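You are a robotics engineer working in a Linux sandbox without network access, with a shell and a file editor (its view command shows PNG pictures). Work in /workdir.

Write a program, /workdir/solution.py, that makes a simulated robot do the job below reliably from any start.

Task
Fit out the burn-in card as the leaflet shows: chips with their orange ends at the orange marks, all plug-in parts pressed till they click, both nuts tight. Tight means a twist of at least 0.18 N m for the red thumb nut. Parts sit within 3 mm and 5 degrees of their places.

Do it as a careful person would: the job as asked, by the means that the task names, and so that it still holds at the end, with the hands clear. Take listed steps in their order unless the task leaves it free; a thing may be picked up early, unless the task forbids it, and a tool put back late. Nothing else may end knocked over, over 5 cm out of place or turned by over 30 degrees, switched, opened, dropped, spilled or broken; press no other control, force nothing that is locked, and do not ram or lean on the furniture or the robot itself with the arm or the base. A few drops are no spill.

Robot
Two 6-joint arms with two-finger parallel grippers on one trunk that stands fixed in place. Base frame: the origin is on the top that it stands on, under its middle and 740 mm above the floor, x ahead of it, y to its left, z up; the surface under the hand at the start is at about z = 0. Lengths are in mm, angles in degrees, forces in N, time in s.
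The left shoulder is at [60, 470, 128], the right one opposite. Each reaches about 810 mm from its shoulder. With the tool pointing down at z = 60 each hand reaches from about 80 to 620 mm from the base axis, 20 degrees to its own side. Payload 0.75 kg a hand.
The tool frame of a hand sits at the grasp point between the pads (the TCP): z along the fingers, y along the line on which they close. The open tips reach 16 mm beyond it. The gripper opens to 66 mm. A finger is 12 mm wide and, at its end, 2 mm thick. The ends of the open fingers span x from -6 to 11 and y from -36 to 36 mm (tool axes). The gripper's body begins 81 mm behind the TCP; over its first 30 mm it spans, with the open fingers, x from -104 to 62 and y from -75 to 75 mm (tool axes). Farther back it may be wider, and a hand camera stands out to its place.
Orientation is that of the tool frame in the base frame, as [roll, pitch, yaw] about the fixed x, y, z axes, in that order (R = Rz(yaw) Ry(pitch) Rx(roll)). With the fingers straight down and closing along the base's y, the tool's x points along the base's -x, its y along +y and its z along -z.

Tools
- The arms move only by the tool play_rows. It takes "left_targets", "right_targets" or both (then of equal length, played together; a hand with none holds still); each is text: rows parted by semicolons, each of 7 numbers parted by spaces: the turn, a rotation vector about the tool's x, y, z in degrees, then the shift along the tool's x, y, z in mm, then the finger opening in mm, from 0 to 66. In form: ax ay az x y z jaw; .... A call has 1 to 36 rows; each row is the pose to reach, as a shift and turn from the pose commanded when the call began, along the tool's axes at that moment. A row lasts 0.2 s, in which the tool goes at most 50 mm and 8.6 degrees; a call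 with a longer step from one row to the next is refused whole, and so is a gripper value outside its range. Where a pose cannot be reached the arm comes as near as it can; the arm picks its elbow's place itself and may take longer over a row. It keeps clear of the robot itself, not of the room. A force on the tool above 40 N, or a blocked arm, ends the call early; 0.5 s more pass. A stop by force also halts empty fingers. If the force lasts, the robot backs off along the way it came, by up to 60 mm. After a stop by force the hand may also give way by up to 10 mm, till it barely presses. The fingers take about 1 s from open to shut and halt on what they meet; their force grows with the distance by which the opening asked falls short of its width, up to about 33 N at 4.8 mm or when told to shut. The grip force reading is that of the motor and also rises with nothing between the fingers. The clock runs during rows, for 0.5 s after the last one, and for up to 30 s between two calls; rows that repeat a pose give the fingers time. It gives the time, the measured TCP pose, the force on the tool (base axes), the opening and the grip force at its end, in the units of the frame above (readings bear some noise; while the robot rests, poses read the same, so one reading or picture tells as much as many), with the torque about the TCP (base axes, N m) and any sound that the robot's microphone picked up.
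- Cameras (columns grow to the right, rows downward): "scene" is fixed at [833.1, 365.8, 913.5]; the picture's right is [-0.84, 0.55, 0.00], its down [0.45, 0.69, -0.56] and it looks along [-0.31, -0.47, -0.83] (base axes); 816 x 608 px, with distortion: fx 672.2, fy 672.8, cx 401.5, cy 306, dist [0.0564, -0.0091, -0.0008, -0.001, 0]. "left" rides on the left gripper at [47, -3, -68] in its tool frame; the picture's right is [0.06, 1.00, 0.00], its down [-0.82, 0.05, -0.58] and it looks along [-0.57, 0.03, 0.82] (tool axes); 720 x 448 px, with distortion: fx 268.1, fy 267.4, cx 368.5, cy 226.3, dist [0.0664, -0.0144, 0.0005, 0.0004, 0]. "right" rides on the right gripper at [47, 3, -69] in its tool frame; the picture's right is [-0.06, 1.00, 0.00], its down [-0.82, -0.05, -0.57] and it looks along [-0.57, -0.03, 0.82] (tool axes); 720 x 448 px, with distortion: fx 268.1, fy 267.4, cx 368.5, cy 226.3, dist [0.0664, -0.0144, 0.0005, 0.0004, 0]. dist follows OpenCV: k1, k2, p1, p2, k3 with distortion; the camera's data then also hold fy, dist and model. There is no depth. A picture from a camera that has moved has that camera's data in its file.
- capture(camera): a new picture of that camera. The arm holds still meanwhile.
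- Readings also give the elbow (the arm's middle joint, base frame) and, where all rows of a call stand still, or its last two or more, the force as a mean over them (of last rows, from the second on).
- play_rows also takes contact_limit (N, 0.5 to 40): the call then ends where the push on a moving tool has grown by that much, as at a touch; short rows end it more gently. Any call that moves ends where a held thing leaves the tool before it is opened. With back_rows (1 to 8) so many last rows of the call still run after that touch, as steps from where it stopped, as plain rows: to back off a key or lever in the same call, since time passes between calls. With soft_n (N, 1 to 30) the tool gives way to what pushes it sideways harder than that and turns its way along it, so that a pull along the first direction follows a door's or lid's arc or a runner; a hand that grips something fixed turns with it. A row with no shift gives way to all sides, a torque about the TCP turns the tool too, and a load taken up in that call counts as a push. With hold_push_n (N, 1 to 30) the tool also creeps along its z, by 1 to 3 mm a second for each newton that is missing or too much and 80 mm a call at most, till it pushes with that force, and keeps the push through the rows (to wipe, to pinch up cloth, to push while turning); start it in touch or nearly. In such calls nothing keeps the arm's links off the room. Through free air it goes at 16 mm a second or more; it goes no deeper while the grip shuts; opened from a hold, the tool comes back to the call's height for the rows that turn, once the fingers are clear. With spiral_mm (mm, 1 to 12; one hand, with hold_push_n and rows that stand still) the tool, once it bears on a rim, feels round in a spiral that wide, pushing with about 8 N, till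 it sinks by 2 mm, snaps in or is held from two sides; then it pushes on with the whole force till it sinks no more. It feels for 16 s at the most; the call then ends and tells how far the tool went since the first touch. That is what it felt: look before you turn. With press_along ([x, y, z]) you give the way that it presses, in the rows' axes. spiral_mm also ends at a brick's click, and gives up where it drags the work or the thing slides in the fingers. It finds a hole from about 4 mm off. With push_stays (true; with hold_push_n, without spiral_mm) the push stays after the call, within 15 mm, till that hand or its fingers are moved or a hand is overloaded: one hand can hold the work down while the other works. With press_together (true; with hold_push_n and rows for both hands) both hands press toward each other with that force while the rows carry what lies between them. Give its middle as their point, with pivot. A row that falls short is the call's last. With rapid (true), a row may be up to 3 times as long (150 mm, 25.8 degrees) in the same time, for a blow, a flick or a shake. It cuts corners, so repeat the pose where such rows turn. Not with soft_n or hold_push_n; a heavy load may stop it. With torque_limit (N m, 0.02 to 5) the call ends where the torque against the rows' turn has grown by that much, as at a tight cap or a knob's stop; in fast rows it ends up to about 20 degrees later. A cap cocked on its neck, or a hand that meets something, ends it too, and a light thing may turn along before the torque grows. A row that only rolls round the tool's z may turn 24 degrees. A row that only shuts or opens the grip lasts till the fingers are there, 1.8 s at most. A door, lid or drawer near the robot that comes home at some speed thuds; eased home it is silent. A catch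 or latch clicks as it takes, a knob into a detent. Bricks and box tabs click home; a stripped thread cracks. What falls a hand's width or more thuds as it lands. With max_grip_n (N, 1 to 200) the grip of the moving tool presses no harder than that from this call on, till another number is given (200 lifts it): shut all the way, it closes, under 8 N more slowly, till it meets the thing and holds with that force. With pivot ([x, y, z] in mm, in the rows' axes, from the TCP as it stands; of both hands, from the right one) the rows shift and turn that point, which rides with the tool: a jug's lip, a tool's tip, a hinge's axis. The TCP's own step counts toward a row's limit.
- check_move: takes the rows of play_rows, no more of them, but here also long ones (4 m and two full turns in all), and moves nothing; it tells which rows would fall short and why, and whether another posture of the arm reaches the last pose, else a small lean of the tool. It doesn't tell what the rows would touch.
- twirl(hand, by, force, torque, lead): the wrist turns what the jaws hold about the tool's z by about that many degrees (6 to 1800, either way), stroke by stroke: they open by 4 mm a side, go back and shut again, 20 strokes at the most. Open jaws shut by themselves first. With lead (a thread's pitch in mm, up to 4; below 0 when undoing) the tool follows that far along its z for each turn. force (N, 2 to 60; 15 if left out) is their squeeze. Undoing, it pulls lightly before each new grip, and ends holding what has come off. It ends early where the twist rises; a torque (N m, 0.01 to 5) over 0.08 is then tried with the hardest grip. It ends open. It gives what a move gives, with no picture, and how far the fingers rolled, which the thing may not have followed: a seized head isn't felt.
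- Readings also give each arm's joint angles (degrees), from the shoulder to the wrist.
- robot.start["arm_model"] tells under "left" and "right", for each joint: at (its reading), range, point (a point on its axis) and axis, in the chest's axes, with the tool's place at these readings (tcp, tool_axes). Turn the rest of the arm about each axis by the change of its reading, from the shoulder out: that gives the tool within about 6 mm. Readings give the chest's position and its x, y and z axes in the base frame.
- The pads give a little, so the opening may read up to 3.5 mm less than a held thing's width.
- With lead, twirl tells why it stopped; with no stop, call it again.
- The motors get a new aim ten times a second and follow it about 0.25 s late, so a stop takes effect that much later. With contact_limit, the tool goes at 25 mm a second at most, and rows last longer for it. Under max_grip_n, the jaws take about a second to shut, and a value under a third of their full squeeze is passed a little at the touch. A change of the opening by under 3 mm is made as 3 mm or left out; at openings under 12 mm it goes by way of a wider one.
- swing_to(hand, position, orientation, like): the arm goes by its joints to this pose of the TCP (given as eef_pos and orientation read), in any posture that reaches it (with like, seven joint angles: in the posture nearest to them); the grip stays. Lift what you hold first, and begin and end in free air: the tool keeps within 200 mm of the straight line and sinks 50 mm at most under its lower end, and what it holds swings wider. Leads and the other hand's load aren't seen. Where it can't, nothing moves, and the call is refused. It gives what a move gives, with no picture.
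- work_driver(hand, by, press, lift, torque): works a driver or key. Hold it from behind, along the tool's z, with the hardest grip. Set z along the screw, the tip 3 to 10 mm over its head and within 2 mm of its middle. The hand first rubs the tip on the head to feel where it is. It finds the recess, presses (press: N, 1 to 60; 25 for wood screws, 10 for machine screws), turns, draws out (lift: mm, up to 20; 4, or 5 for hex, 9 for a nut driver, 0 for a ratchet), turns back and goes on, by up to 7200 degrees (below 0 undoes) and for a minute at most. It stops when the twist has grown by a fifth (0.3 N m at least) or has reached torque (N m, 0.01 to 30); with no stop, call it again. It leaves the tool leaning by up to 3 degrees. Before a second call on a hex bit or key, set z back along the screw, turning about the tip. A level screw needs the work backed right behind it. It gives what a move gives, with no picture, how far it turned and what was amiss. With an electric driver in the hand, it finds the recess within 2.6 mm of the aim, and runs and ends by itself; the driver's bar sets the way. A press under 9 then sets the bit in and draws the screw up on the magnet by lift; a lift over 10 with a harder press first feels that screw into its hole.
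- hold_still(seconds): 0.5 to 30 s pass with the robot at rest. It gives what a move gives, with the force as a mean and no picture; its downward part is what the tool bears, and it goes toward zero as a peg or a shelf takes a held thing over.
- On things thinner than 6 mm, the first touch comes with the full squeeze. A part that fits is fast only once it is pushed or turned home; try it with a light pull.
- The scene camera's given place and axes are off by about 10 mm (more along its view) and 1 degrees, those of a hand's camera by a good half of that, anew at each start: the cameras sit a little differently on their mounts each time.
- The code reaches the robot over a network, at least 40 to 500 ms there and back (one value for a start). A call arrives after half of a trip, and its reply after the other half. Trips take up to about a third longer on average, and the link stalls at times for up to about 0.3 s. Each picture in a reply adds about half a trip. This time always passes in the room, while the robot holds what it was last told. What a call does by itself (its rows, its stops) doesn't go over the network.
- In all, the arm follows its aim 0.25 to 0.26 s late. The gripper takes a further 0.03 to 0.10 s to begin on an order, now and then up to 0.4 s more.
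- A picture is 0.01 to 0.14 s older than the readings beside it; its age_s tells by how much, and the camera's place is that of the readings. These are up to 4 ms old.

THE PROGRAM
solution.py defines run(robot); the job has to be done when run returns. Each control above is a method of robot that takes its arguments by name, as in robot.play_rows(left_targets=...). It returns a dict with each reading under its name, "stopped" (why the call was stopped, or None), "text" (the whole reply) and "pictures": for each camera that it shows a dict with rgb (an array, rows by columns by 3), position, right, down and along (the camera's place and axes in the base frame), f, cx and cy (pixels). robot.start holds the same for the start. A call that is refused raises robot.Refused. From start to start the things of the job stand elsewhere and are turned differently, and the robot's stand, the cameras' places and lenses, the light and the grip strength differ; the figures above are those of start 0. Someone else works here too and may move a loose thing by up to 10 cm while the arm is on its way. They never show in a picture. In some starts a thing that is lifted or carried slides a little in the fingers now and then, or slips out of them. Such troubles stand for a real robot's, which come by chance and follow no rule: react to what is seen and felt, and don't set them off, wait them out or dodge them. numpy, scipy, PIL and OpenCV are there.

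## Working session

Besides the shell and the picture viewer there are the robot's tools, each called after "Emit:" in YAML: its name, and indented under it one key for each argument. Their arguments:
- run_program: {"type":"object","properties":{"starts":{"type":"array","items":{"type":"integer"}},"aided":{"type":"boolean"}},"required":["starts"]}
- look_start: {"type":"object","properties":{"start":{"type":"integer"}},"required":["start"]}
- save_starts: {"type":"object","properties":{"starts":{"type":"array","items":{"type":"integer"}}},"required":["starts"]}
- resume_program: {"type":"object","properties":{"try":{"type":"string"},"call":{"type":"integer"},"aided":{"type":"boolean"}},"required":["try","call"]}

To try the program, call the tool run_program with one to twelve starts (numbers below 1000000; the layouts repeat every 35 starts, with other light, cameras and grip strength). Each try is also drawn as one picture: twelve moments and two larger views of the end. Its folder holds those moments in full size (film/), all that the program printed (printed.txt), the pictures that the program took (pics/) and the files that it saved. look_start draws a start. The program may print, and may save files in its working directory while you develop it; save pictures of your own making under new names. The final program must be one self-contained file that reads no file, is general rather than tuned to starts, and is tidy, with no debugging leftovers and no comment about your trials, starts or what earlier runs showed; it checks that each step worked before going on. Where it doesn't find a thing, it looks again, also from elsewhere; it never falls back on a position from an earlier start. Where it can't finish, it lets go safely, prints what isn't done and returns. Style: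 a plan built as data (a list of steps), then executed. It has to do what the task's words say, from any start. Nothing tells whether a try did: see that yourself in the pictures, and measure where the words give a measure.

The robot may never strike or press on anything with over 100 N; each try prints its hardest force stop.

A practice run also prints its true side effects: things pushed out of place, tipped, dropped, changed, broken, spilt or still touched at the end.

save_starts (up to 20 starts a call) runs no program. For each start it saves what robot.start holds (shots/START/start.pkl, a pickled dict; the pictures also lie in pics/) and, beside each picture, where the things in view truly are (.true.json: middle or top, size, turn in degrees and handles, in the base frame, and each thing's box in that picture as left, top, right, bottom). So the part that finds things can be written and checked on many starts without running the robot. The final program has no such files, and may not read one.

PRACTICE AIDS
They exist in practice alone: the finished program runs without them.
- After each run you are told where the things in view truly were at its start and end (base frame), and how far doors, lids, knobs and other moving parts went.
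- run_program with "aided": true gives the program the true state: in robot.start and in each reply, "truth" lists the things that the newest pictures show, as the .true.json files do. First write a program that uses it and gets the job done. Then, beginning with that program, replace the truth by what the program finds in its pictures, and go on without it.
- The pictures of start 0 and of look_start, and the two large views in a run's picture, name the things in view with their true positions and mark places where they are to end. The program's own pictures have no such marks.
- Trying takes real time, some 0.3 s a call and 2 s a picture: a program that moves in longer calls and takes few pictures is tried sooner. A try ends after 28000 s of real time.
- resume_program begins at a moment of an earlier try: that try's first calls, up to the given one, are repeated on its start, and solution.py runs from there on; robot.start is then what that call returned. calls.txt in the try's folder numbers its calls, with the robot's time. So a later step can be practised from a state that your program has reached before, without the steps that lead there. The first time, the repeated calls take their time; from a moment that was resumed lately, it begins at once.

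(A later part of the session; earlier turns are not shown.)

```bash
cd /workdir && ls runs/012_start19 && wc -l runs/012_start*/trace.txt && grep -n "MISHAP\|==\|TEXT\|STOP\|nut\|twirl" runs/012_start19/trace.txt | cut -c1-260 | head -150
```

```text
calls.pkl
calls.txt
film
film.png
log.pkl
pics
printed.txt
solution.py
states.pkl
trace.txt
   385 runs/012_start0/trace.txt
   848 runs/012_start19/trace.txt
   207 runs/012_start4/trace.txt
  1440 total
1:0 0s == find the card
2:5 8s == calibrate left arm
3:24 49s == calibrate right arm
4:44 95s == find the parts
5:61 125s == chip at U1
19:91 189s TEXT play_rows ['stopped in row 4 (right hand): the force on the tool passed its limit at 40 N (the readings are from after the stop); the commanded pose is now the measured one']
20:91 189s STOP play_rows stopped in row 4 (right hand): the force on the tool passed its limit at 40 N (the readings are from after the stop); the commanded pose is now the measured one
21:91 189s MISHAP the right arm was stopped: stopped in row 4 (right hand): the force on the tool passed its limit at 40 N (the readings are from after the stop); the commanded pose is now the measured one
22:91 189s == recover
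26:105 208s == chip at U1
51:149 266s TEXT play_rows ['heard: snap']
53:152 270s == chip at U2
72:185 315s TEXT play_rows ['stopped in row 5 (right hand): the force on the tool passed its limit at 40 N (the readings are from after the stop); the commanded pose is now the measured one']
73:185 315s STOP play_rows stopped in row 5 (right hand): the force on the tool passed its limit at 40 N (the readings are from after the stop); the commanded pose is now the measured one
74:185 315s MISHAP the right arm was stopped: stopped in row 5 (right hand): the force on the tool passed its limit at 40 N (the readings are from after the stop); the commanded pose is now the measured one
75:185 315s == recover
79:199 333s == chip at U2
92:228 370s TEXT play_rows ['heard: snap']
94:231 375s == chip at U3
108:256 414s TEXT play_rows ['stopped in row 3 (right hand): the force on the tool passed its limit at 40 N (the readings are from after the stop); the commanded pose is now the measured one']
109:256 414s STOP play_rows stopped in row 3 (right hand): the force on the tool passed its limit at 40 N (the readings are from after the stop); the commanded pose is now the measured one
110:256 414s MISHAP the right arm was stopped: stopped in row 3 (right hand): the force on the tool passed its limit at 40 N (the readings are from after the stop); the commanded pose is now the measured one
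111:256 414s == recover
115:270 433s == chip at U3
130:298 471s TEXT play_rows ['heard: snap']
132:301 476s == chip at U4
143:323 508s TEXT play_rows ['heard: snap']
145:326 513s == heat sink at the top of U1
157:354 552s MISHAP the heat sink does not sit right
158:354 552s == recover
159:355 555s == heat sink at the top of U1
161:359 559s MISHAP a part is not where it was
162:359 559s == recover
163:372 584s == heat sink at the top of U1
178:393 616s MISHAP the heat sink does not line up with its place
179:393 616s == recover
183:414 649s == heat sink at the top of U1
197:439 684s MISHAP the heat sink does not line up with its place
198:439 684s == recover
202:461 718s == heat sink at the top of U2
213:491 762s MISHAP the heat sink does not sit right
214:491 762s == recover
215:502 784s == heat sink at the top of U2
218:518 812s MISHAP the fingers met something beside the heat sink
219:518 812s == recover
220:529 834s == heat sink at the top of U2
235:561 881s == heat sink at the top of U3
247:589 922s MISHAP the heat sink does not sit right
248:589 922s == recover
249:599 942s == heat sink at the top of U3
264:624 978s MISHAP the heat sink does not sit right
265:624 978s == recover
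266:634 999s == heat sink at the top of U3
278:658 1035s == heat sink at the top of U4
293:688 1080s MISHAP the heat sink does not line up with its place
294:688 1080s == recover
298:708 1112s == heat sink at the top of U4
312:733 1147s MISHAP the heat sink does not line up with its place
313:733 1147s == recover
317:755 1185s == heat sink at the top of U4
331:786 1235s MISHAP the heat sink does not sit right
332:786 1235s == recover
333:797 1257s == heat sink at the top of U4
346:822 1289s == clamp bar at the studs
376:869 1349s MISHAP the clamp bar does not sit right
377:869 1349s == recover
378:874 1359s == clamp bar at the studs
400:919 1424s == thumb nut at S1
401:922 1432s move thumb nut [435.3 212.7  14. ] z [-0.  0.  1.] left w29 [0.  2.8 0. ] 35>35 c10.5 final
402:924 1437s MISHAP a part is not where it was
403:924 1437s == recover
404:931 1451s == thumb nut at S1
405:933 1454s move thumb nut [435.  213.3  14. ] z [0. 0. 1.] left w29 [0.  2.8 0. ] 35>35 c10.5 final
418:958 1485s MISHAP the thumb nut does not line up with its place
419:958 1485s == recover
423:974 1511s == thumb nut at S1
424:976 1514s move thumb nut [428.7 143.3  14. ] z [0. 0. 1.] left w29 [0.  2.8 0. ] 35>35 c10.5 final
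425:989 1533s MISHAP the fingers met something beside the thumb nut
426:989 1533s == recover
427:992 1539s == thumb nut at S1
428:994 1543s move thumb nut [428.8 142.5  14. ] z [-0.  0.  1.] left w29 [0.  2.8 0. ] 35>35 c10.5 final
435:1013 1573s nut touch 2.0025295516859813 [ 0.7 -0.3  2.  -0.2  0.8  0.1] [-64.7  46.9  44.8   5.2  53.7  -5.6]
436:1013 1573s == S1_on
437:1014 1594s TEXT twirl ['fingers rolled: 82.0', 'strokes: 2', 'stopped: the grip shut on nothing']
438:1014 1594s STOP twirl the grip shut on nothing
439:1014 1594s twirled [ 15.9   6.3  -2.3  32.4 -52.1 -90.9] 0.0
442:1017 1596s nut None
443:1017 1596s == thumb nut at S2
444:1021 1602s move thumb nut [440.8 363.6  14. ] z [0. 0. 1.] left w29 [-2.9  1.7 -3. ] 0>0 c0.5 final
451:1037 1627s nut touch -2.3483990453952686 [-0.9 -1.1 -2.3  0.   0.4  0.3] [-51.7  28.1  72.3   3.6  80.1  38.1]
452:1037 1627s == S2_on
453:1038 1677s TEXT twirl ['fingers rolled: 236.0', 'strokes: 6', 'stopped: the arm has no room for the strokes']
454:1038 1677s STOP twirl the arm has no room for the strokes
455:1038 1677s twirled [   0.1   -1.8   -5.7   -0.6    0.7 -108.5] 28.1
458:1041 1678s nut None
459:1041 1678s == yellow load module at R1
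465:1061 1723s MISHAP something lies where the yellow load module was to be set down
466:1061 1723s == recover
470:1078 1749s == yellow load module at R1
486:1124 1823s TEXT play_rows ['heard: snap']
488:1127 1827s == red load module at R2
503:1157 1874s TEXT play_rows ['stopped in row 4 (right hand): the force on the tool passed its limit at 44 N (the readings are from after the stop); the commanded pose is now the measured one']
504:1157 1874s STOP play_rows stopped in row 4 (right hand): the force on the tool passed its limit at 44 N (the readings are from after the stop); the commanded pose is now the measured one
505:1157 1874s MISHAP the right arm was stopped: stopped in row 4 (right hand): the force on the tool passed its limit at 44 N (the readings are from after the stop); the commanded pose is now the measured one
506:1157 1874s == recover
510:1175 1901s == red load module at R2
555:1240 1991s TEXT play_rows ['stopped in row 5 (right hand): the force on the tool passed its limit at 40 N (the readings are from after the stop); the commanded pose is now the measured one']
556:1240 1991s STOP play_rows stopped in row 5 (right hand): the force on the tool passed its limit at 40 N (the readings are from after the stop); the commanded pose is now the measured one
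557:1240 1991s MISHAP the right arm was stopped: stopped in row 5 (right hand): the force on the tool passed its limit at 40 N (the readings are from after the stop); the commanded pose is now the measured one
558:1240 1991s == recover
562:1258 2017s == red load module at R2
595:1307 2087s TEXT play_rows ['stopped in row 4 (right hand): the force on the tool passed its limit at 40 N (the readings are from after the stop); the commanded pose is now the measured one']
596:1307 2087s STOP play_rows stopped in row 4 (right hand): the force on the tool passed its limit at 40 N (the readings are from after the stop); the commanded pose is now the measured one
597:1307 2087s MISHAP the right arm was stopped: stopped in row 4 (right hand): the force on the tool passed its limit at 40 N (the readings are from after the stop); the commanded pose is now the measured one
598:1307 2087s == recover
602:1323 2109s == red load module at R2
615:1345 2141s TEXT play_rows ['stopped in row 2 (right hand): the force on the tool passed its limit at 40 N (the readings are from after the stop); the commanded pose is now the measured one']
616:1345 2141s STOP play_rows stopped in row 2 (right hand): the force on the tool passed its limit at 40 N (the readings are from after the stop); the commanded pose is now the measured one
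617:1345 2141s MISHAP the right arm was stopped: stopped in row 2 (right hand): the force on the tool passed its limit at 40 N (the readings are from after the stop); the commanded pose is now the measured one
618:1345 2141s == recover
622:1363 2167s == white load module at R3
642:1411 2251s MISHAP the white load module does not line up with its place
643:1411 2251s == recover
647:1425 2272s == white load module at R3
662:1453 2312s TEXT play_rows ['stopped in row 4 (right hand): the force on the tool passed its limit at 40 N (the readings are from after the stop); the commanded pose is now the measured one']
663:1453 2312s STOP play_rows stopped in row 4 (right hand): the force on the tool passed its limit at 40 N (the readings are from after the stop); the commanded pose is now the measured one
664:1453 2312s MISHAP the right arm was stopped: stopped in row 4 (right hand): the force on the tool passed its limit at 40 N (the readings are from after the stop); the commanded pose is now the measured one
665:1453 2312s == recover
669:1471 2336s == white load module at R3
682:1497 2374s TEXT play_rows ['stopped in row 3 (right hand): the force on the tool passed its limit at 40 N (the readings are from after the stop); the commanded pose is now the measured one']
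683:1497 2374s STOP play_rows stopped in row 3 (right hand): the force on the tool passed its limit at 40 N (the readings are from after the stop); the commanded pose is now the measured one
684:1497 2374s MISHAP the right arm was stopped: stopped in row 3 (right hand): the force on the tool passed its limit at 40 N (the readings are from after the stop); the commanded pose is now the measured one
685:1497 2374s == recover
689:1515 2401s MISHAP the left arm did not get where it was sent
690:1515 2401s == recover
691:1519 2407s == blue load module at R4
731:1599 2528s TEXT play_rows ['stopped in row 4 (right hand): the force on the tool passed its limit at 40 N (the readings are from after the stop); the commanded pose is now the measured one']
732:1599 2528s STOP play_rows stopped in row 4 (right hand): the force on the tool passed its limit at 40 N (the readings are from after the stop); the commanded pose is now the measured one
733:1599 2528s MISHAP the right arm was stopped: stopped in row 4 (right hand): the force on the tool passed its limit at 40 N (the readings are from after the stop); the commanded pose is now the measured one
734:1599 2528s == recover
738:1617 2555s == blue load module at R4
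752:1640 2587s MISHAP the blue load module does not line up with its place
753:1640 2587s == recover
757:1656 2612s == blue load module at R4
828:1763 2755s MISHAP the blue load module does not click into R4
829:1763 2755s == recover
833:1779 2782s == blue load module at R4
847:1805 2818s MISHAP the blue load module does not line up with its place
848:1806 2823s == end
```

```bash
cd /workdir && sed -n '5,145p' runs/012_start19/trace.txt | cut -c1-200 | grep -v "TEXT play_rows \['stopped\|STOP"
```

```text
61 125s == chip at U1
64 150s move chip [ 567.8 -294.6   14. ] z [-0.  0.  1.] right w34 [0. 0. 0.] 0>0 c0.6 final
77 169s   hold [ 0.4 -0.1 -0.3 -0.3 -0.8 -0. ] [ 0.3 -0.1 -0.3 -0.3 -1.1 -0.1] [(51, 71), (50, 71)]
77 169s   card [-0.3  0.9 -0.1  0.1  0.2 -0. ] 116 144
77 169s   line error=[  0.7   3.8 -12.8  -0.6  -0.4  -0.1]
79 171s   hold [ 0.5 -0.  -0.6 -0.3 -0.7  0. ] [ 0.5 -0.  -0.7 -0.4 -0.9 -0.1] [(51, 71), (51, 71)]
79 171s   card [-0.1  1.  -0.   0.1  0.1  0. ] 102 128
79 171s   line error=[ 0.9  0.5 -1.   0.2 -0.   0. ]
85 180s   touch left=5.0 rim=5.2 error=[-0.4  0.4  5.  -0.6  0.2  0.1]
86 181s   press force=8 strayed=[-0.1  0.1 -0.1] read=[ 2.7  0.7 16.7] left=[-0.5  0.5  4.9] heard=
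87 183s   press force=14 strayed=[ 0.  -0.2 -0.3] read=[-1.4 -5.1 21.4] left=[-0.4  0.2  4.8] heard=
88 185s   press force=19 strayed=[ 0.3 -0.4 -1.2] read=[ 4.9  3.5 26.6] left=[-0.1  0.1  3.9] heard=
89 186s   press force=23 strayed=[ 0.4 -0.4 -1.2] read=[-2.1 -5.8 28.2] left=[-0.1  0.1  3.8] heard=
90 188s   press force=27 strayed=[ 0.3 -0.3 -1.3] read=[ 4.1  2.2 35. ] left=[-0.2  0.2  3.7] heard=
91 189s MISHAP the right arm was stopped: stopped in row 4 (right hand): the force on the tool passed its limit at 40 N (the readings are from after the stop); the commanded pose is now the measured o
91 189s == recover
95 193s   hold [ 0.2 -0.  -0.5 -0.1  1.6 -0.1] [ 0.2 -0.  -0.5 -0.3  2.6  0.1] [(42, 71), (45, 71)]
99 198s   hold [ 0.   0.2  0.2 -0.3 -2.   0.3] [-0.1  0.2  0.4 -0.2 -2.9  0.2] [(44, 71), (46, 71)]
102 204s   down error=[ 0.4  1.1 -2.3 -0.4  0.2 -0. ] left=1.7
105 208s == chip at U1
109 212s move chip [ 361.3 -285.8   14. ] z [-0. -0.  1.] right w34 [0. 0. 0.] 0>0 c0.6 final
120 227s   hold [ 0.3 -0.1 -0.1 -0.3 -0.4 -0.2] [ 0.4 -0.  -0.4 -0.4 -1.  -0.3] [(42, 71), (42, 71)]
120 227s   card [-0.3  0.9 -0.3  0.1  0.2 -0. ] 127 146
120 227s   line error=[ -1.1   1.4 -14.5  -0.2  -0.5  -0.2]
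122 229s   hold [ 0.5 -0.  -0.6 -0.2 -0.3 -0.1] [ 0.5 -0.  -0.6 -0.3 -0.4 -0.1] [(53, 71), (53, 71)]
122 229s   card [-0.3  1.1 -0.1  0.1  0.1  0. ] 110 136
122 229s   line error=[-0.9 -0.   1.3  0.2 -0.2 -0.2]
128 237s   touch left=5.3 rim=5.2 error=[-0.5  0.7  5.3  0.  -0.1  0.1]
129 239s   press force=8 strayed=[-0.1 -0.  -0.2] read=[ 3.3  2.7 14.6] left=[-0.6  0.6  5.1] heard=
130 240s   press force=14 strayed=[-0.   0.1 -0.4] read=[ 7.   6.1 21.7] left=[-0.5  0.7  4.9] heard=
131 242s   press force=19 strayed=[-0.1  0.1 -0.5] read=[ 4.3  2.9 24.6] left=[-0.6  0.8  4.8] heard=
132 244s   press force=23 strayed=[-0.   0.1 -0.6] read=[-1.1 -3.  26.6] left=[-0.5  0.8  4.7] heard=
133 245s   press force=27 strayed=[-0.   0.1 -0.7] read=[ 6.2  3.4 35.7] left=[-0.5  0.8  4.6] heard=
134 247s   press force=30 strayed=[-0.   0.1 -0.9] read=[ 6.3  4.2 38. ] left=[-0.5  0.8  4.4] heard=
137 250s   hold [ 0.   0.2  0.4 -0.1 -0.6  0.2] [-0.1  0.2  0.7  0.2 -1.   0.2] [(47, 71), (48, 71)]
137 250s   card [-0.3  0.7  0.3  0.1  0.2 -0. ] 126 143
137 250s   line error=[  0.1  -1.  -14.6  -0.6   0.2   0.1]
139 251s   hold [ 0.4 -0.  -0.7 -0.5 -0.7 -0. ] [ 0.4 -0.  -0.7 -0.5 -1.  -0.1] [(49, 71), (51, 71)]
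139 251s   card [-0.4  0.9 -0.1  0.1  0.1 -0. ] 108 133
139 251s   line error=[ 0.3  1.7 -1.6 -0.2 -0.3 -0.2]
145 260s   touch left=2.4 rim=5.2 error=[ 0.1 -0.5  2.4  0.2  0.5 -0. ]
146 262s   press force=8 strayed=[ 0.2  0.6 -0.2] read=[-2.9 -4.  14.1] left=[0.4 0.1 2.3] heard=
147 263s   press force=14 strayed=[ 0.1  0.6 -0.4] read=[ 3.   2.3 22.5] left=[0.3 0.1 2.1] heard=
148 265s   press force=19 strayed=[-0.1  0.7 -0.6] read=[ 2.3  2.2 26.4] left=[0.  0.2 1.8] heard=
149 266s TEXT play_rows ['heard: snap']
149 266s   press force=23 strayed=[-0.   0.8 -0.8] read=[ 4.   3.6 28.3] left=[0.1 0.3 1.6] heard= snap
152 270s == chip at U2
154 274s move chip [ 508.  -400.2   14. ] z [-0. -0.  1.] right w34 [0. 0. 0.] 0>0 c0.6 final
166 291s   hold [-0.1 -0.1  0.4 -0.2 -0.3  0.1] [-0.1 -0.1  0.4 -0.2 -0.4  0.1] [(50, 71), (51, 71)]
166 291s   card [-0.1  0.9  0.1  0.2  0.1 -0. ] 105 124
166 291s   line error=[  4.1  -0.2 -15.3   0.1  -0.2  -0.4]
168 292s   hold [-0.   0.1  0.  -0.4 -0.8  0.1] [-0.1  0.1  0.1 -0.4 -1.1  0.1] [(51, 71), (52, 71)]
168 292s   card [-0.2  1.  -0.3  0.2  0.   0. ] 83 108
168 292s   line error=[ 1.3  1.4  2.9 -0.3 -0.6  0.2]
171 295s   hold [ 0.1  0.  -0.2 -0.5 -0.6 -0.1] [ 0.1  0.  -0.2 -0.5 -0.8 -0.1] [(51, 71), (52, 71)]
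171 295s   card [-0.2  1.  -0.2  0.2  0.   0. ] 89 114
171 295s   line error=[-1.   0.7  2.   0.3 -0.1 -0.3]
174 298s   hold [ 0.1 -0.  -0.3 -0.5 -0.5  0. ] [ 0.1 -0.  -0.2 -0.5 -0.8 -0. ] [(48, 71), (50, 71)]
174 298s   card [-0.   1.1 -0.1  0.3  0.   0. ] 93 113
174 298s   line error=[-0.4 -1.   0.3  0.3  0.   0.1]
180 307s   touch left=5.1 rim=5.2 error=[ 0.3  0.4  5.1 -0.4 -0.2  0. ]
181 309s   press force=8 strayed=[-0.   0.1 -0.4] read=[ 4.9  3.6 17.4] left=[0.3 0.5 4.6] heard=
182 310s   press force=14 strayed=[-0.2 -0.7 -3.1] read=[-6.6 -8.1 17.1] left=[ 0.1 -0.4  1.9] heard=
183 312s   press force=19 strayed=[-0.2 -0.3 -3.3] read=[ 7.1  7.1 29.7] left=[0.1 0.  1.7] heard=
184 313s   press force=23 strayed=[-0.2 -0.3 -3.5] read=[ 1.2 -0.5 33.9] left=[0.1 0.  1.6] heard=
185 315s MISHAP the right arm was stopped: stopped in row 5 (right hand): the force on the tool passed its limit at 40 N (the readings are from after the stop); the commanded pose is now the measured 
185 315s == recover
189 319s   hold [-0.  -0.   0.2 -0.3  0.6 -0.2] [-0.1 -0.   0.2 -0.4  3.3  0.2] [(38, 71), (46, 71)]
193 324s   hold [-0.  -0.   0.3 -0.3 -1.3  0.3] [-0.1 -0.   0.2 -0.2 -2.5 -0.3] [(46, 71), (47, 71)]
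196 329s   down error=[-0.2  2.4 -1.4  0.5  0.2 -0.7] left=2.6
199 333s == chip at U2
203 337s move chip [ 360.3 -285.1   14. ] z [0. 0. 1.] right w34 [0. 0. 0.] 0>0 c0.6 final
215 354s   hold [-0.3  0.   0.2 -0.2 -0.7  0.1] [-0.3  0.   0.3 -0.2 -0.9  0. ] [(52, 71), (52, 71)]
215 354s   card [-0.3  1.  -0.2  0.2  0.1 -0. ] 111 127
215 354s   line error=[  1.8  -1.9 -13.2  -0.6  -0.3  -0.1]
217 355s   hold [-0.3  0.2  0.  -0.1 -1.2  0.3] [-0.5  0.2  0.2 -0.1 -1.9  0.2] [(51, 71), (53, 71)]
217 355s   card [ 0.   0.9 -0.1  0.2  0.1  0. ] 95 113
217 355s   line error=[-0.4 -1.7  2.  -0.7  0.   0.3]
220 358s   hold [-0.2  0.1 -0.2 -0.1 -0.8  0. ] [-0.2  0.1 -0.2 -0.2 -1.1  0. ] [(51, 71), (54, 71)]
220 358s   card [-0.   0.9 -0.1  0.2  0.1 -0. ] 95 116
220 358s   line error=[ 0.7  0.4  0.4  0.5 -0.4 -0.1]
226 367s   touch left=5.1 rim=5.2 error=[-1.  -0.1  5.1 -0.4  0.3 -0.2]
227 368s   press force=8 strayed=[ 0.9 -0.3 -2.9] read=[ 4.6  6.1 11.3] left=[-0.1 -0.4  2.2] heard=
228 370s TEXT play_rows ['heard: snap']
228 370s   press force=14 strayed=[ 1.1  0.1 -4.2] read=[ 4.3  4.8 21.3] left=[ 0.1 -0.1  0.9] heard= snap
231 375s == chip at U3
233 378s move chip [ 566.9 -394.6   14. ] z [-0. -0.  1.] right w34 [0. 0. 0.] 0>0 c0.6 final
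242 395s   hold [-0.3  0.2  0.3  0.1 -0.2  0.2] [-0.3  0.2  0.3  0.1 -0.4  0.2] [(46, 71), (46, 71)]
242 395s   card [ 0.1  0.9 -0.2  0.   0.   0.1] 84 105
242 395s   line error=[  0.9   0.5 -17.3  -0.3   0.1   0.1]
244 396s   hold [ 0.   0.  -0.7 -0.3 -0.5 -0.1] [ 0.   0.  -0.7 -0.3 -0.7 -0.1] [(55, 71), (55, 71)]
244 396s   card [ 0.1  1.1 -0.4  0.3 -0.   0.1] 71 85
244 396s   line error=[ 0.7  0.6  0.9 -0.3 -0.4 -0.4]
250 405s   touch left=2.6 rim=5.2 error=[0.4 0.1 2.6 0.2 0.8 0.3]
251 406s   press force=8 strayed=[ 0.1  0.1 -0.2] read=[ 7.6  9.5 18.9] left=[0.4 0.2 2.4] heard=
252 408s   press force=14 strayed=[-0.1  0.1 -0.4] read=[-3.9 -5.6 21.4] left=[0.3 0.2 2.3] heard=
253 410s   press force=19 strayed=[-0.1  0.3 -1.4] read=[ 8.1 10.2 28.8] left=[0.3 0.4 1.2] heard=
254 411s   press force=23 strayed=[-0.2  0.4 -1.6] read=[ 0.8 -1.6 30.9] left=[0.2 0.5 1. ] heard=
255 413s   press force=27 strayed=[-0.2  0.4 -1.7] read=[-5.9 -9.7 34.2] left=[0.1 0.5 0.9] heard=
256 414s MISHAP the right arm was stopped: stopped in row 3 (right hand): the force on the tool passed its limit at 40 N (the readings are from after the stop); the commanded pose is now the measured 
256 414s == recover
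260 418s   hold [-0.  -0.  -0.3 -0.4 -0.2  0.2] [-0.  -0.  -0.3 -0.4 -0.4  0.2] [(49, 71), (50, 71)]
264 423s   hold [-0.3  0.2  0.1 -0.  -0.9  0.2] [-0.3  0.2  0.1 -0.  -1.2  0.2] [(51, 71), (55, 71)]
267 429s   down error=[ 0.6 -0.1 -1.9 -0.3  0.1 -0.3] left=2.1
270 433s == chip at U3
274 437s move chip [ 361.8 -286.8   14. ] z [-0. -0.  1.] right w26 [0. 0. 0.] 0>0 c0.6 final
284 453s   hold [-0.2  0.3  0.5  0.3 -0.1 -0. ] [  0.5  -0.3   0.3   0.1 -11.1   0.3] [(32, 69), (39, 62)]
284 453s   card [-0.   0.3 -0.1  0.1 -0.   0.1] 88 128
284 453s   line error=[  0.9   0.1 -15.1   0.6  -0.    0. ]
286 454s   hold [-0.1  0.2 -0.2  0.   0.1 -0. ] [-0.   0.2  0.1  0.  -2.3 -0.1] [(36, 69), (40, 69)]
286 454s   card [-0.1  0.3  0.1  0.1 -0.   0.1] 76 113
286 454s   line error=[ 2.9  0.9  0.6 -0.2 -0.4 -0.3]
289 458s   hold [ 0.2  0.1 -0.7 -0.4  0.6 -0.3] [ 0.3  0.1 -1.  -0.3  1.3 -0.2] [(34, 69), (36, 69)]
289 458s   card [ 0.2  0.4  0.1  0.1 -0.1  0.1] 75 112
289 458s   line error=[ 0.9  0.7  0.6 -0.2 -0.6 -0.4]
294 465s   touch left=3.0 rim=5.2 error=[-0.1 -0.   3.   0.4  0.4  0.1]
295 467s   press force=8 strayed=[ 0.   0.2 -0.2] read=[ 4.2  4.3 13.8] left=[-0.1  0.2  2.8] heard=
296 468s   press force=14 strayed=[-0.1  0.3 -0.4] read=[ 4.5  7.3 19.9] left=[-0.2  0.3  2.6] heard=
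297 470s   press force=19 strayed=[-0.1  0.4 -0.5] read=[ 9.1 11.6 27. ] left=[-0.2  0.4  2.5] heard=
298 471s TEXT play_rows ['heard: snap']
298 471s   press force=23 strayed=[ 0.1  0.7 -1.5] read=[-0.4 -1.5 24.5] left=[-0.   0.7  1.5] heard= snap
301 476s == chip at U4
303 479s move chip [ 447.8 -482.    14. ] z [0. 0. 1.] right w34 [0. 3. 2.] 15>15 c0.8 final
312 493s   hold [-0.6  0.4  0.2 -0.   0.8  0. ] [-0.6  0.4  0.2 -0.1  1.5  0. ] [(45, 62), (46, 62)]
312 493s   card [-0.2  0.8  0.1  0.1  0.1  0. ] 98 111
312 493s   line error=[ -2.6   0.3 -12.1  -0.3   0.    0. ]
314 495s   hold [-0.6  0.5  0.1 -0.1  0.7  0. ] [-0.6  0.5  0.2 -0.1  1.3  0.1] [(46, 62), (45, 62)]
314 495s   card [-0.1  0.7  0.1  0.1 -0.1  0.1] 66 80
314 495s   line error=[-1.7  0.1  0.9 -0.1 -0.1  0.2]
320 503s   touch left=4.9 rim=5.2 error=[ 0.1  0.9  4.9  0.   0.5 -0.5]
321 505s   press force=8 strayed=[ 0.8 -1.2 -2.6] read=[-3.5 -3.3  6.3] left=[ 0.9 -0.3  2.3] heard=
322 507s   press force=14 strayed=[ 0.8 -1.1 -2.9] read=[11.3 17.1 18.6] left=[ 0.9 -0.1  2. ] heard=
323 508s TEXT play_rows ['heard: snap']
323 508s   press force=19 strayed=[ 1.2 -0.9 -3.7] read=[10.1 15.4 21.6] left=[1.2 0.1 1.2] heard= snap
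326 513s == heat sink at the top of U1
```

```bash
cd /workdir && sed -n '470,700p' runs/012_start19/trace.txt | cut -c1-170 | grep -v "TEXT play_rows \['stopped\|STOP\|label\|hold"
```

```text
1078 1749s == yellow load module at R1
1081 1756s move yellow load module [ 499.  -280.1   16.8] z [ 0.  1. -0.] right w28 [-0. -3.  0.] 45>45 c2.1 [ 358.  -284.    21.8]
1096 1784s   down error=[-0.1  0.2 -0.8 -0.3  0.7 -0.3] left=3.2
1101 1789s move yellow load module [ 357.3 -284.2   21.8] z [0. 0. 1.] right w28 [ 0.  0. -3.] 0>0 c0.1 final
1111 1806s   card [-0.3  0.6 -0.2  0.3  0.1  0.1] 114 131
1111 1806s   line error=[ -0.3   1.3 -14.6   0.1   0.8  -0. ]
1113 1808s   card [-0.5  0.4 -0.2  0.2  0.1  0.1] 114 133
1113 1808s   line error=[-0.4  1.8  1.5  0.3 -0.7 -0.1]
1116 1811s   card [-0.2  0.6 -0.4  0.2  0.1  0.1] 111 134
1116 1811s   line error=[-1.7 -0.5 -1.5  0.4  0.2  0.2]
1122 1820s   touch left=5.5 rim=5.2 error=[-0.2 -0.7  5.5 -0.2  0.5 -0.2]
1123 1821s   press force=8 strayed=[-0.2 -0.1 -2.2] read=[ 8.4  6.1 14.2] left=[-0.4 -0.7  3.3] heard=
1124 1823s TEXT play_rows ['heard: snap']
1124 1823s   press force=14 strayed=[-0.2 -0.  -6.2] read=[-5.4 -6.2 15.5] left=[-0.4 -0.7 -0.7] heard= snap
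1127 1827s == red load module at R2
1129 1830s move red load module [ 371.9 -421.4   16.8] z [-0.9  0.5 -0. ] right w28 [-0.  0. -3.] 60>30 c1.6 final
1143 1854s   card [-0.2  0.4 -0.1 -0.2 -0.1 -0. ] 71 91
1143 1854s   line error=[  0.    6.1 -15.1   4.    0.3   0.1]
1145 1856s   card [-0.3  0.6 -0.2 -0.2 -0.1  0. ] 68 86
1145 1856s   line error=[-0.7  1.8  0.2 -0.  -0.   0.3]
1151 1865s   touch left=5.2 rim=5.2 error=[ 0.8 -1.5  5.2  1.6  1.1 -0.1]
1152 1866s   press force=8 strayed=[-0.  -0.2 -1.4] read=[ 0.   2.  13.7] left=[ 0.7 -1.7  3.7] heard=
1153 1868s   press force=14 strayed=[ 0.1  0.1 -2.1] read=[ 4.6  8.3 19.9] left=[ 0.9 -1.4  3.1] heard=
1154 1870s   press force=19 strayed=[ 0.1 -0.5 -2.6] read=[ 7.3 13.3 24.3] left=[ 0.9 -2.   2.6] heard=
1155 1871s   press force=23 strayed=[ 0.1 -1.3 -3.6] read=[ 7.3 13.1 28.5] left=[ 0.9 -2.8  1.6] heard=
1156 1873s   press force=27 strayed=[ 0.6 -2.9 -5.4] read=[ 8.7 16.2 32.5] left=[ 1.4 -4.4 -0.2] heard=
1157 1874s MISHAP the right arm was stopped: stopped in row 4 (right hand): the force on the tool passed its limit at 44 N (the readings are from after the stop); the com
1157 1874s == recover
1168 1890s   down error=[ 1.6  1.3  0.1  0.3 -0.8  0.4] left=3.9
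1175 1901s == red load module at R2
1178 1908s move red load module [ 425.9 -283.4   21.8] z [-0.  0.  1.] right w28 [-0.  0. -3.] 0>0 c0.2 final
1191 1926s   card [-1.7 -1.9 -3.1 -0.3  0.2  0.3] 25 107
1191 1926s   line error=[  1.6  -0.5 -16.2  -0.2  -0.2   0.4]
1193 1928s   card [-0.6 -2.3 -2.9  0.2  0.3  0.5] 23 116
1193 1928s   line error=[ 0.4  1.1  2.1  0.3 -0.1 -0.4]
1196 1931s   card [-1.6 -0.2 -2.8 -0.4  0.2  0.1] 18 112
1196 1931s   line error=[-0.2  0.   3.4  0.1 -0.1  0.2]
1199 1934s   card [-0.7 -0.3 -3.8 -0.1  0.5  0.3] 20 114
1199 1934s   line error=[ 1.   0.   0.7  0.3 -0.3 -0.6]
1205 1942s   touch left=5.3 rim=5.2 error=[ 1.   0.   5.3 -0.2 -0.4  0.2]
1206 1944s   press force=8 strayed=[-0.1  0.1 -0.1] read=[-2.4 -2.9 12.1] left=[0.9 0.1 5.2] heard=
1207 1945s   press force=14 strayed=[-0.   0.2 -0.2] read=[ 9.9  8.7 22.7] left=[1.  0.3 5.1] heard=
1208 1947s   press force=19 strayed=[-0.   0.4 -0.3] read=[12.  11.  29.4] left=[1.  0.4 5. ] heard=
1209 1949s   press force=23 strayed=[-0.1  0.4 -0.4] read=[ 2.6  0.5 30.5] left=[0.9 0.4 4.9] heard=
1210 1950s   press force=27 strayed=[-0.2  0.4 -0.5] read=[-11.3 -12.5  29.8] left=[0.8 0.4 4.8] heard=
1211 1952s   press force=30 strayed=[-0.3  0.5 -0.6] read=[-7.4 -8.7 33.1] left=[0.8 0.5 4.7] heard=
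1214 1955s   card [-1.8 -2.2 -2.5 -0.4  0.2  0.2] 26 108
1214 1955s   line error=[ -0.3   1.3 -19.7  -0.3   0.2  -0. ]
1216 1957s   card [-1.6 -0.5 -3.2 -0.2  0.   0. ] 21 111
1216 1957s   line error=[-0.   1.7 -0.6 -0.4  0.3  0.1]
1218 1960s   touch left=5.2 rim=5.2 error=[ 0.9  0.8  5.2  0.9 -0.2 -0.2]
1219 1961s   press force=8 strayed=[ 0.   0.3 -0.2] read=[11.2 11.8 16.6] left=[0.9 1.1 5. ] heard=
1220 1963s   press force=14 strayed=[-0.1  0.3 -0.3] read=[11.1 10.6 23.6] left=[0.8 1.1 4.9] heard=
1221 1964s   press force=19 strayed=[-0.2  0.3 -0.4] read=[-3.2 -4.1 25.1] left=[0.7 1.1 4.8] heard=
1222 1966s   press force=23 strayed=[-0.2  0.3 -0.5] read=[ 6.6  6.5 31.4] left=[0.7 1.1 4.8] heard=
1223 1968s   press force=27 strayed=[ 0.1  0.8 -0.7] read=[ 9.1  8.1 37.6] left=[1.  1.6 4.5] heard=
1224 1969s   press force=30 strayed=[-0.1  0.9 -0.8] read=[-1.4 -1.8 37.2] left=[0.9 1.7 4.4] heard=
1227 1972s   card [-2.1 -1.1 -4.5  0.1  0.4  0.5] 31 106
1227 1972s   line error=[ -1.5  -1.4 -21.4  -1.1   0.5  -0.2]
1229 1974s   card [-2.  -2.3 -2.7  0.   0.1  0.2] 18 110
1229 1974s   line error=[ 0.1  1.7  1.1  0.4 -0.1  0.3]
1235 1983s   touch left=5.4 rim=5.2 error=[ 0.2  0.5  5.4  0.6  0.  -0.1]
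1236 1984s   press force=8 strayed=[-0.1  0.1 -0.1] read=[-8.7 -9.2 11.5] left=[0.1 0.5 5.3] heard=
1237 1986s   press force=14 strayed=[-0.1  0.3 -0.2] read=[ 4.4  2.2 23.1] left=[0.1 0.7 5.2] heard=
1238 1988s   press force=19 strayed=[-0.2  0.3 -0.4] read=[ 4.2  3.5 27.5] left=[0.  0.8 5. ] heard=
1239 1989s   press force=23 strayed=[-0.3  0.4 -0.4] read=[-11.6 -13.2  25.7] left=[-0.1  0.9  5. ] heard=
1240 1991s MISHAP the right arm was stopped: stopped in row 5 (right hand): the force on the tool passed its limit at 40 N (the readings are from after the stop); the com
1240 1991s == recover
1251 2005s   down error=[ 1.8 -0.5 -1.4 -0.3  0.   0.1] left=2.7
1258 2017s == red load module at R2
1261 2024s move red load module [ 430.3 -283.4   21.8] z [ 0. -0.  1.] right w28 [-0.  0. -3.] 0>0 c0.2 final
1270 2037s   card [-2.2 -2.6 -1.9 -0.6  0.2  0.5] 21 105
1270 2037s   line error=[  4.7  -3.7 -13.8  -0.3   0.    0. ]
1272 2039s   card [-0.5 -1.4 -3.1 -0.   0.2  0.5] 18 112
1272 2039s   line error=[ 0.8 -0.8  2.6 -0.1 -0.8  0.1]
1275 2042s   card [-0.5 -1.8 -3.6  0.2  0.2  0.7] 22 114
1275 2042s   line error=[-1.6  1.3  2.8  0.1  0.5 -0.1]
1278 2045s   card [-0.3 -1.7 -3.2 -0.1  0.4  0.3] 20 106
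1278 2045s   line error=[ 1.1 -1.2  0.3  0.2 -0.7  0.1]
1284 2054s   touch left=5.5 rim=5.2 error=[ 1.3  0.4  5.5 -0.5 -0.1  0.1]
1285 2056s   press force=8 strayed=[ 0.   0.2 -0.1] read=[10.7 10.9 15.5] left=[1.3 0.6 5.3] heard=
1286 2057s   press force=14 strayed=[-0.1  0.2 -0.3] read=[-5.7 -6.7 15.3] left=[1.2 0.6 5.2] heard=
1287 2059s   press force=19 strayed=[-0.1  0.3 -0.4] read=[ 1.1 -0.4 23.2] left=[1.2 0.7 5.1] heard=
1288 2060s   press force=23 strayed=[-0.1  0.4 -0.4] read=[10.9  9.7 31.7] left=[1.2 0.8 5. ] heard=
1289 2062s   press force=27 strayed=[-0.2  0.5 -0.4] read=[-2.7 -6.7 30.4] left=[1.1 0.9 5. ] heard=
1290 2064s   press force=30 strayed=[-0.3  0.5 -0.6] read=[-4.4 -6.8 34.5] left=[1.  0.9 4.9] heard=
1293 2067s   card [-2.2 -1.1 -4.  -0.1  0.5  0.3] 26 108
1293 2067s   line error=[ -2.   -1.2 -19.9   0.    0.2  -0.1]
1295 2069s   card [-0.3 -2.1 -2.8  0.   0.3  0.3] 18 108
1295 2069s   line error=[ 0.3 -1.2 -1.5 -0.4  0.1  0.1]
1301 2078s   touch left=5.1 rim=5.2 error=[-0.6  1.6  5.1  0.3  0.1 -0.2]
1302 2079s   press force=8 strayed=[-0.   0.1 -0. ] read=[-2.6 -3.1 12.5] left=[-0.6  1.8  5.1] heard=
1303 2081s   press force=14 strayed=[-0.1  0.2 -0.1] read=[ 5.3  5.1 20.8] left=[-0.7  1.9  5. ] heard=
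1304 2082s   press force=19 strayed=[-0.1  0.4 -0.4] read=[ 9.4  9.  26.8] left=[-0.7  2.   4.7] heard=
1305 2084s   press force=23 strayed=[-0.3  0.5 -0.5] read=[12.1 11.3 31.8] left=[-0.9  2.2  4.6] heard=
1306 2086s   press force=27 strayed=[-0.4  0.5 -0.6] read=[-14.1 -15.   25.7] left=[-1.   2.2  4.5] heard=
1307 2087s MISHAP the right arm was stopped: stopped in row 4 (right hand): the force on the tool passed its limit at 40 N (the readings are from after the stop); the com
1307 2087s == recover
1318 2101s   down error=[ 0.1 -0.5 -1.8 -0.5 -0.3  0.6] left=2.2
1323 2109s == red load module at R2
1325 2113s move red load module [ 428.3 -283.5   21.8] z [ 0. -0.  1.] right w28 [-0.  0. -3.] 0>0 c0.2 final
1334 2126s   card [-1.4 -0.9 -2.7 -0.8  0.2  0.1] 21 108
1334 2126s   line error=[  0.7  -0.9 -14.2  -0.1   0.2  -0.2]
1336 2128s   card [-1.6 -0.2 -2.4 -0.5  0.2  0.2] 19 113
1336 2128s   line error=[ 1.8 -0.9  0.6 -0.1 -0.1  0.4]
1340 2134s   touch left=5.2 rim=5.2 error=[ 0.1  0.   5.2 -0.3 -0.2  0.3]
1341 2135s   press force=8 strayed=[-0.   0.2 -0.1] read=[ 7.8  8.  18.7] left=[0.1 0.2 5.2] heard=
1342 2137s   press force=14 strayed=[-0.1  0.2 -0.2] read=[ 0.1 -0.2 19.9] left=[-0.1  0.2  5.1] heard=
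1343 2138s   press force=19 strayed=[-0.2  0.2 -0.3] read=[-6.3 -8.7 21.6] left=[-0.1  0.3  5. ] heard=
1344 2140s   press force=23 strayed=[-0.1  0.3 -0.5] read=[13.7 14.  34.1] left=[-0.   0.4  4.8] heard=
1345 2141s MISHAP the right arm was stopped: stopped in row 2 (right hand): the force on the tool passed its limit at 40 N (the readings are from after the stop); the com
1345 2141s == recover
1356 2156s   down error=[ 1.2  0.1 -1.3 -0.   0.2 -0.1] left=2.7
1363 2167s == white load module at R3
1370 2182s move white load module [ 360.7 -348.3   16.8] z [0.3 1.  0. ] right w28 [0. 3. 2.] 45>45 c2.2 [ 358.  -284.    21.8]
1384 2212s   down error=[ 1.9 -0.6 -1.3  0.2  0.5 -0.9] left=2.8
1389 2218s move white load module [ 359.5 -284.6   21.8] z [ 0. -0.  1.] right w28 [-0. -3.  0.] 15>15 c0.2 final
1400 2241s   card [ 0.4  0.2 -1.4  0.3 -0.  -0.7] 15 114
1400 2241s   line error=[  0.6   0.6 -12.7   0.5  -0.7  -0.4]
1402 2242s   card [ 1.2  0.6 -1.2  0.1 -0.   0.1] 8 100
1402 2242s   line error=[ 0.   1.1  2.1 -0.2 -0.1 -0.2]
1405 2245s   card [0.3 0.8 0.5 0.1 0.1 0. ] 7 99
1405 2245s   line error=[ 2.3 -0.3  1.7  0.  -0.1 -0.2]
1408 2248s   card [ 0.3  0.8 -1.4  0.2 -0.1 -0.5] 11 100
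1408 2248s   line error=[ 2.1  1.2  2.1  0.3 -0.2  0.5]
1411 2251s MISHAP the white load module does not line up with its place
1411 2251s == recover
1420 2265s   down error=[-0.1  1.1 -1.7 -0.1  0.3  0.2] left=2.3
1425 2272s == white load module at R3
1427 2276s move white load module [ 482.  -280.4   21.8] z [-0. -0.  1.] right w28 [-0. -3.  0.] 15>15 c0.2 final
1438 2292s   card [ 0.3 -1.8  2.3 -0.5 -0.   0.4] 17 112
1438 2292s   line error=[  1.9  -0.2 -12.9  -0.6  -0.2  -0.4]
1440 2294s   card [ 0.3  0.8  0.4  0.2  0.1 -0.4] 8 99
1440 2294s   line error=[ 0.8  0.8  2.7  0.4 -0.4  0.2]
1443 2297s   card [ 0.9  0.7 -0.6  0.2 -0.1 -0.3] 10 101
1443 2297s   line error=[ 1.5  0.9  0.3  0.5 -0.1 -0.2]
1449 2306s   touch left=5.9 rim=5.2 error=[ 2.2  0.5  5.9 -0.  -0.8  0.4]
1450 2307s   press force=8 strayed=[-0.2 -0.3 -0.2] read=[-3.1 -0.9 10.7] left=[2.  0.2 5.8] heard=
1451 2309s   press force=14 strayed=[-0.5 -0.5 -0.3] read=[ 0.6  4.  18.1] left=[1.8 0.1 5.6] heard=
1452 2310s   press force=19 strayed=[ 0.  -1.1 -1.1] read=[ 4.2  8.4 23.1] left=[ 2.3 -0.5  4.8] heard=
1453 2312s MISHAP the right arm was stopped: stopped in row 4 (right hand): the force on the tool passed its limit at 40 N (the readings are from after the stop); the com
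1453 2312s == recover
1466 2328s   down error=[ 1.5  0.9 -1.4  0.2 -0.3 -0.1] left=2.6
1471 2336s == white load module at R3
1473 2340s move white load module [ 483.1 -280.9   21.8] z [-0. -0.  1.] right w28 [-0. -3.  0.] 15>15 c0.2 final
1484 2356s   card [-0.2  0.3 -0.4  0.4  0.1 -0.7] 15 114
1484 2356s   line error=[  2.   -2.1 -14.7  -0.2  -0.3  -0.4]
1486 2358s   card [ 0.6 -0.8  1.1 -0.1 -0.   0.1] 9 97
1486 2358s   line error=[-1.3  0.4  1.2  0.3  0.1 -0.1]
1492 2366s   touch left=6.0 rim=5.2 error=[ 0.5 -0.5  6.   0.8  1.  -0.1]
1493 2368s   press force=8 strayed=[-0.2 -0.1 -0.6] read=[-1.3 -0.3 12.3] left=[ 0.3 -0.6  5.4] heard=
1494 2369s   press force=14 strayed=[-0.2  0.  -0.7] read=[ 8.8  9.8 22.6] left=[ 0.3 -0.5  5.3] heard=
1495 2371s   press force=19 strayed=[-0.1 -0.4 -0.8] read=[ 0.7  2.9 22.4] left=[ 0.4 -0.9  5.2] heard=
1496 2373s   press force=23 strayed=[-0.  -0.5 -0.9] read=[ 2.5  6.3 26.8] left=[ 0.5 -1.   5.1] heard=
1497 2374s MISHAP the right arm was stopped: stopped in row 3 (right hand): the force on the tool passed its limit at 40 N (the readings are from after the stop); the com
1497 2374s == recover
1509 2390s   down error=[ 0.5 -0.8 -1.4  0.1 -0.2 -0.1] left=2.6
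1515 2401s MISHAP the left arm did not get where it was sent
1515 2401s == recover
1519 2407s == blue load module at R4
1521 2412s move blue load module [ 204.4 -338.2    8.8] z [-0. -1. -0.] right w28 [0. 3. 0.] 15>15 c3.0 [ 535.  -281.    16.8]
1538 2444s   down error=[ 2.   0.4 -1.9  0.5 -0.1 -0.5] left=2.2
1543 2450s move blue load module [ 538.5 -280.5   16.8] z [ 0.5 -0.9 -0. ] right w28 [0. 3. 6.] 45>45 c1.8 final
1555 2471s   card [-1.1  1.5 -1.6  0.1 -0.2  0. ] 15 54
1555 2471s   line error=[  0.4   1.6 -22.1  -0.7  -0.1   0.2]
```

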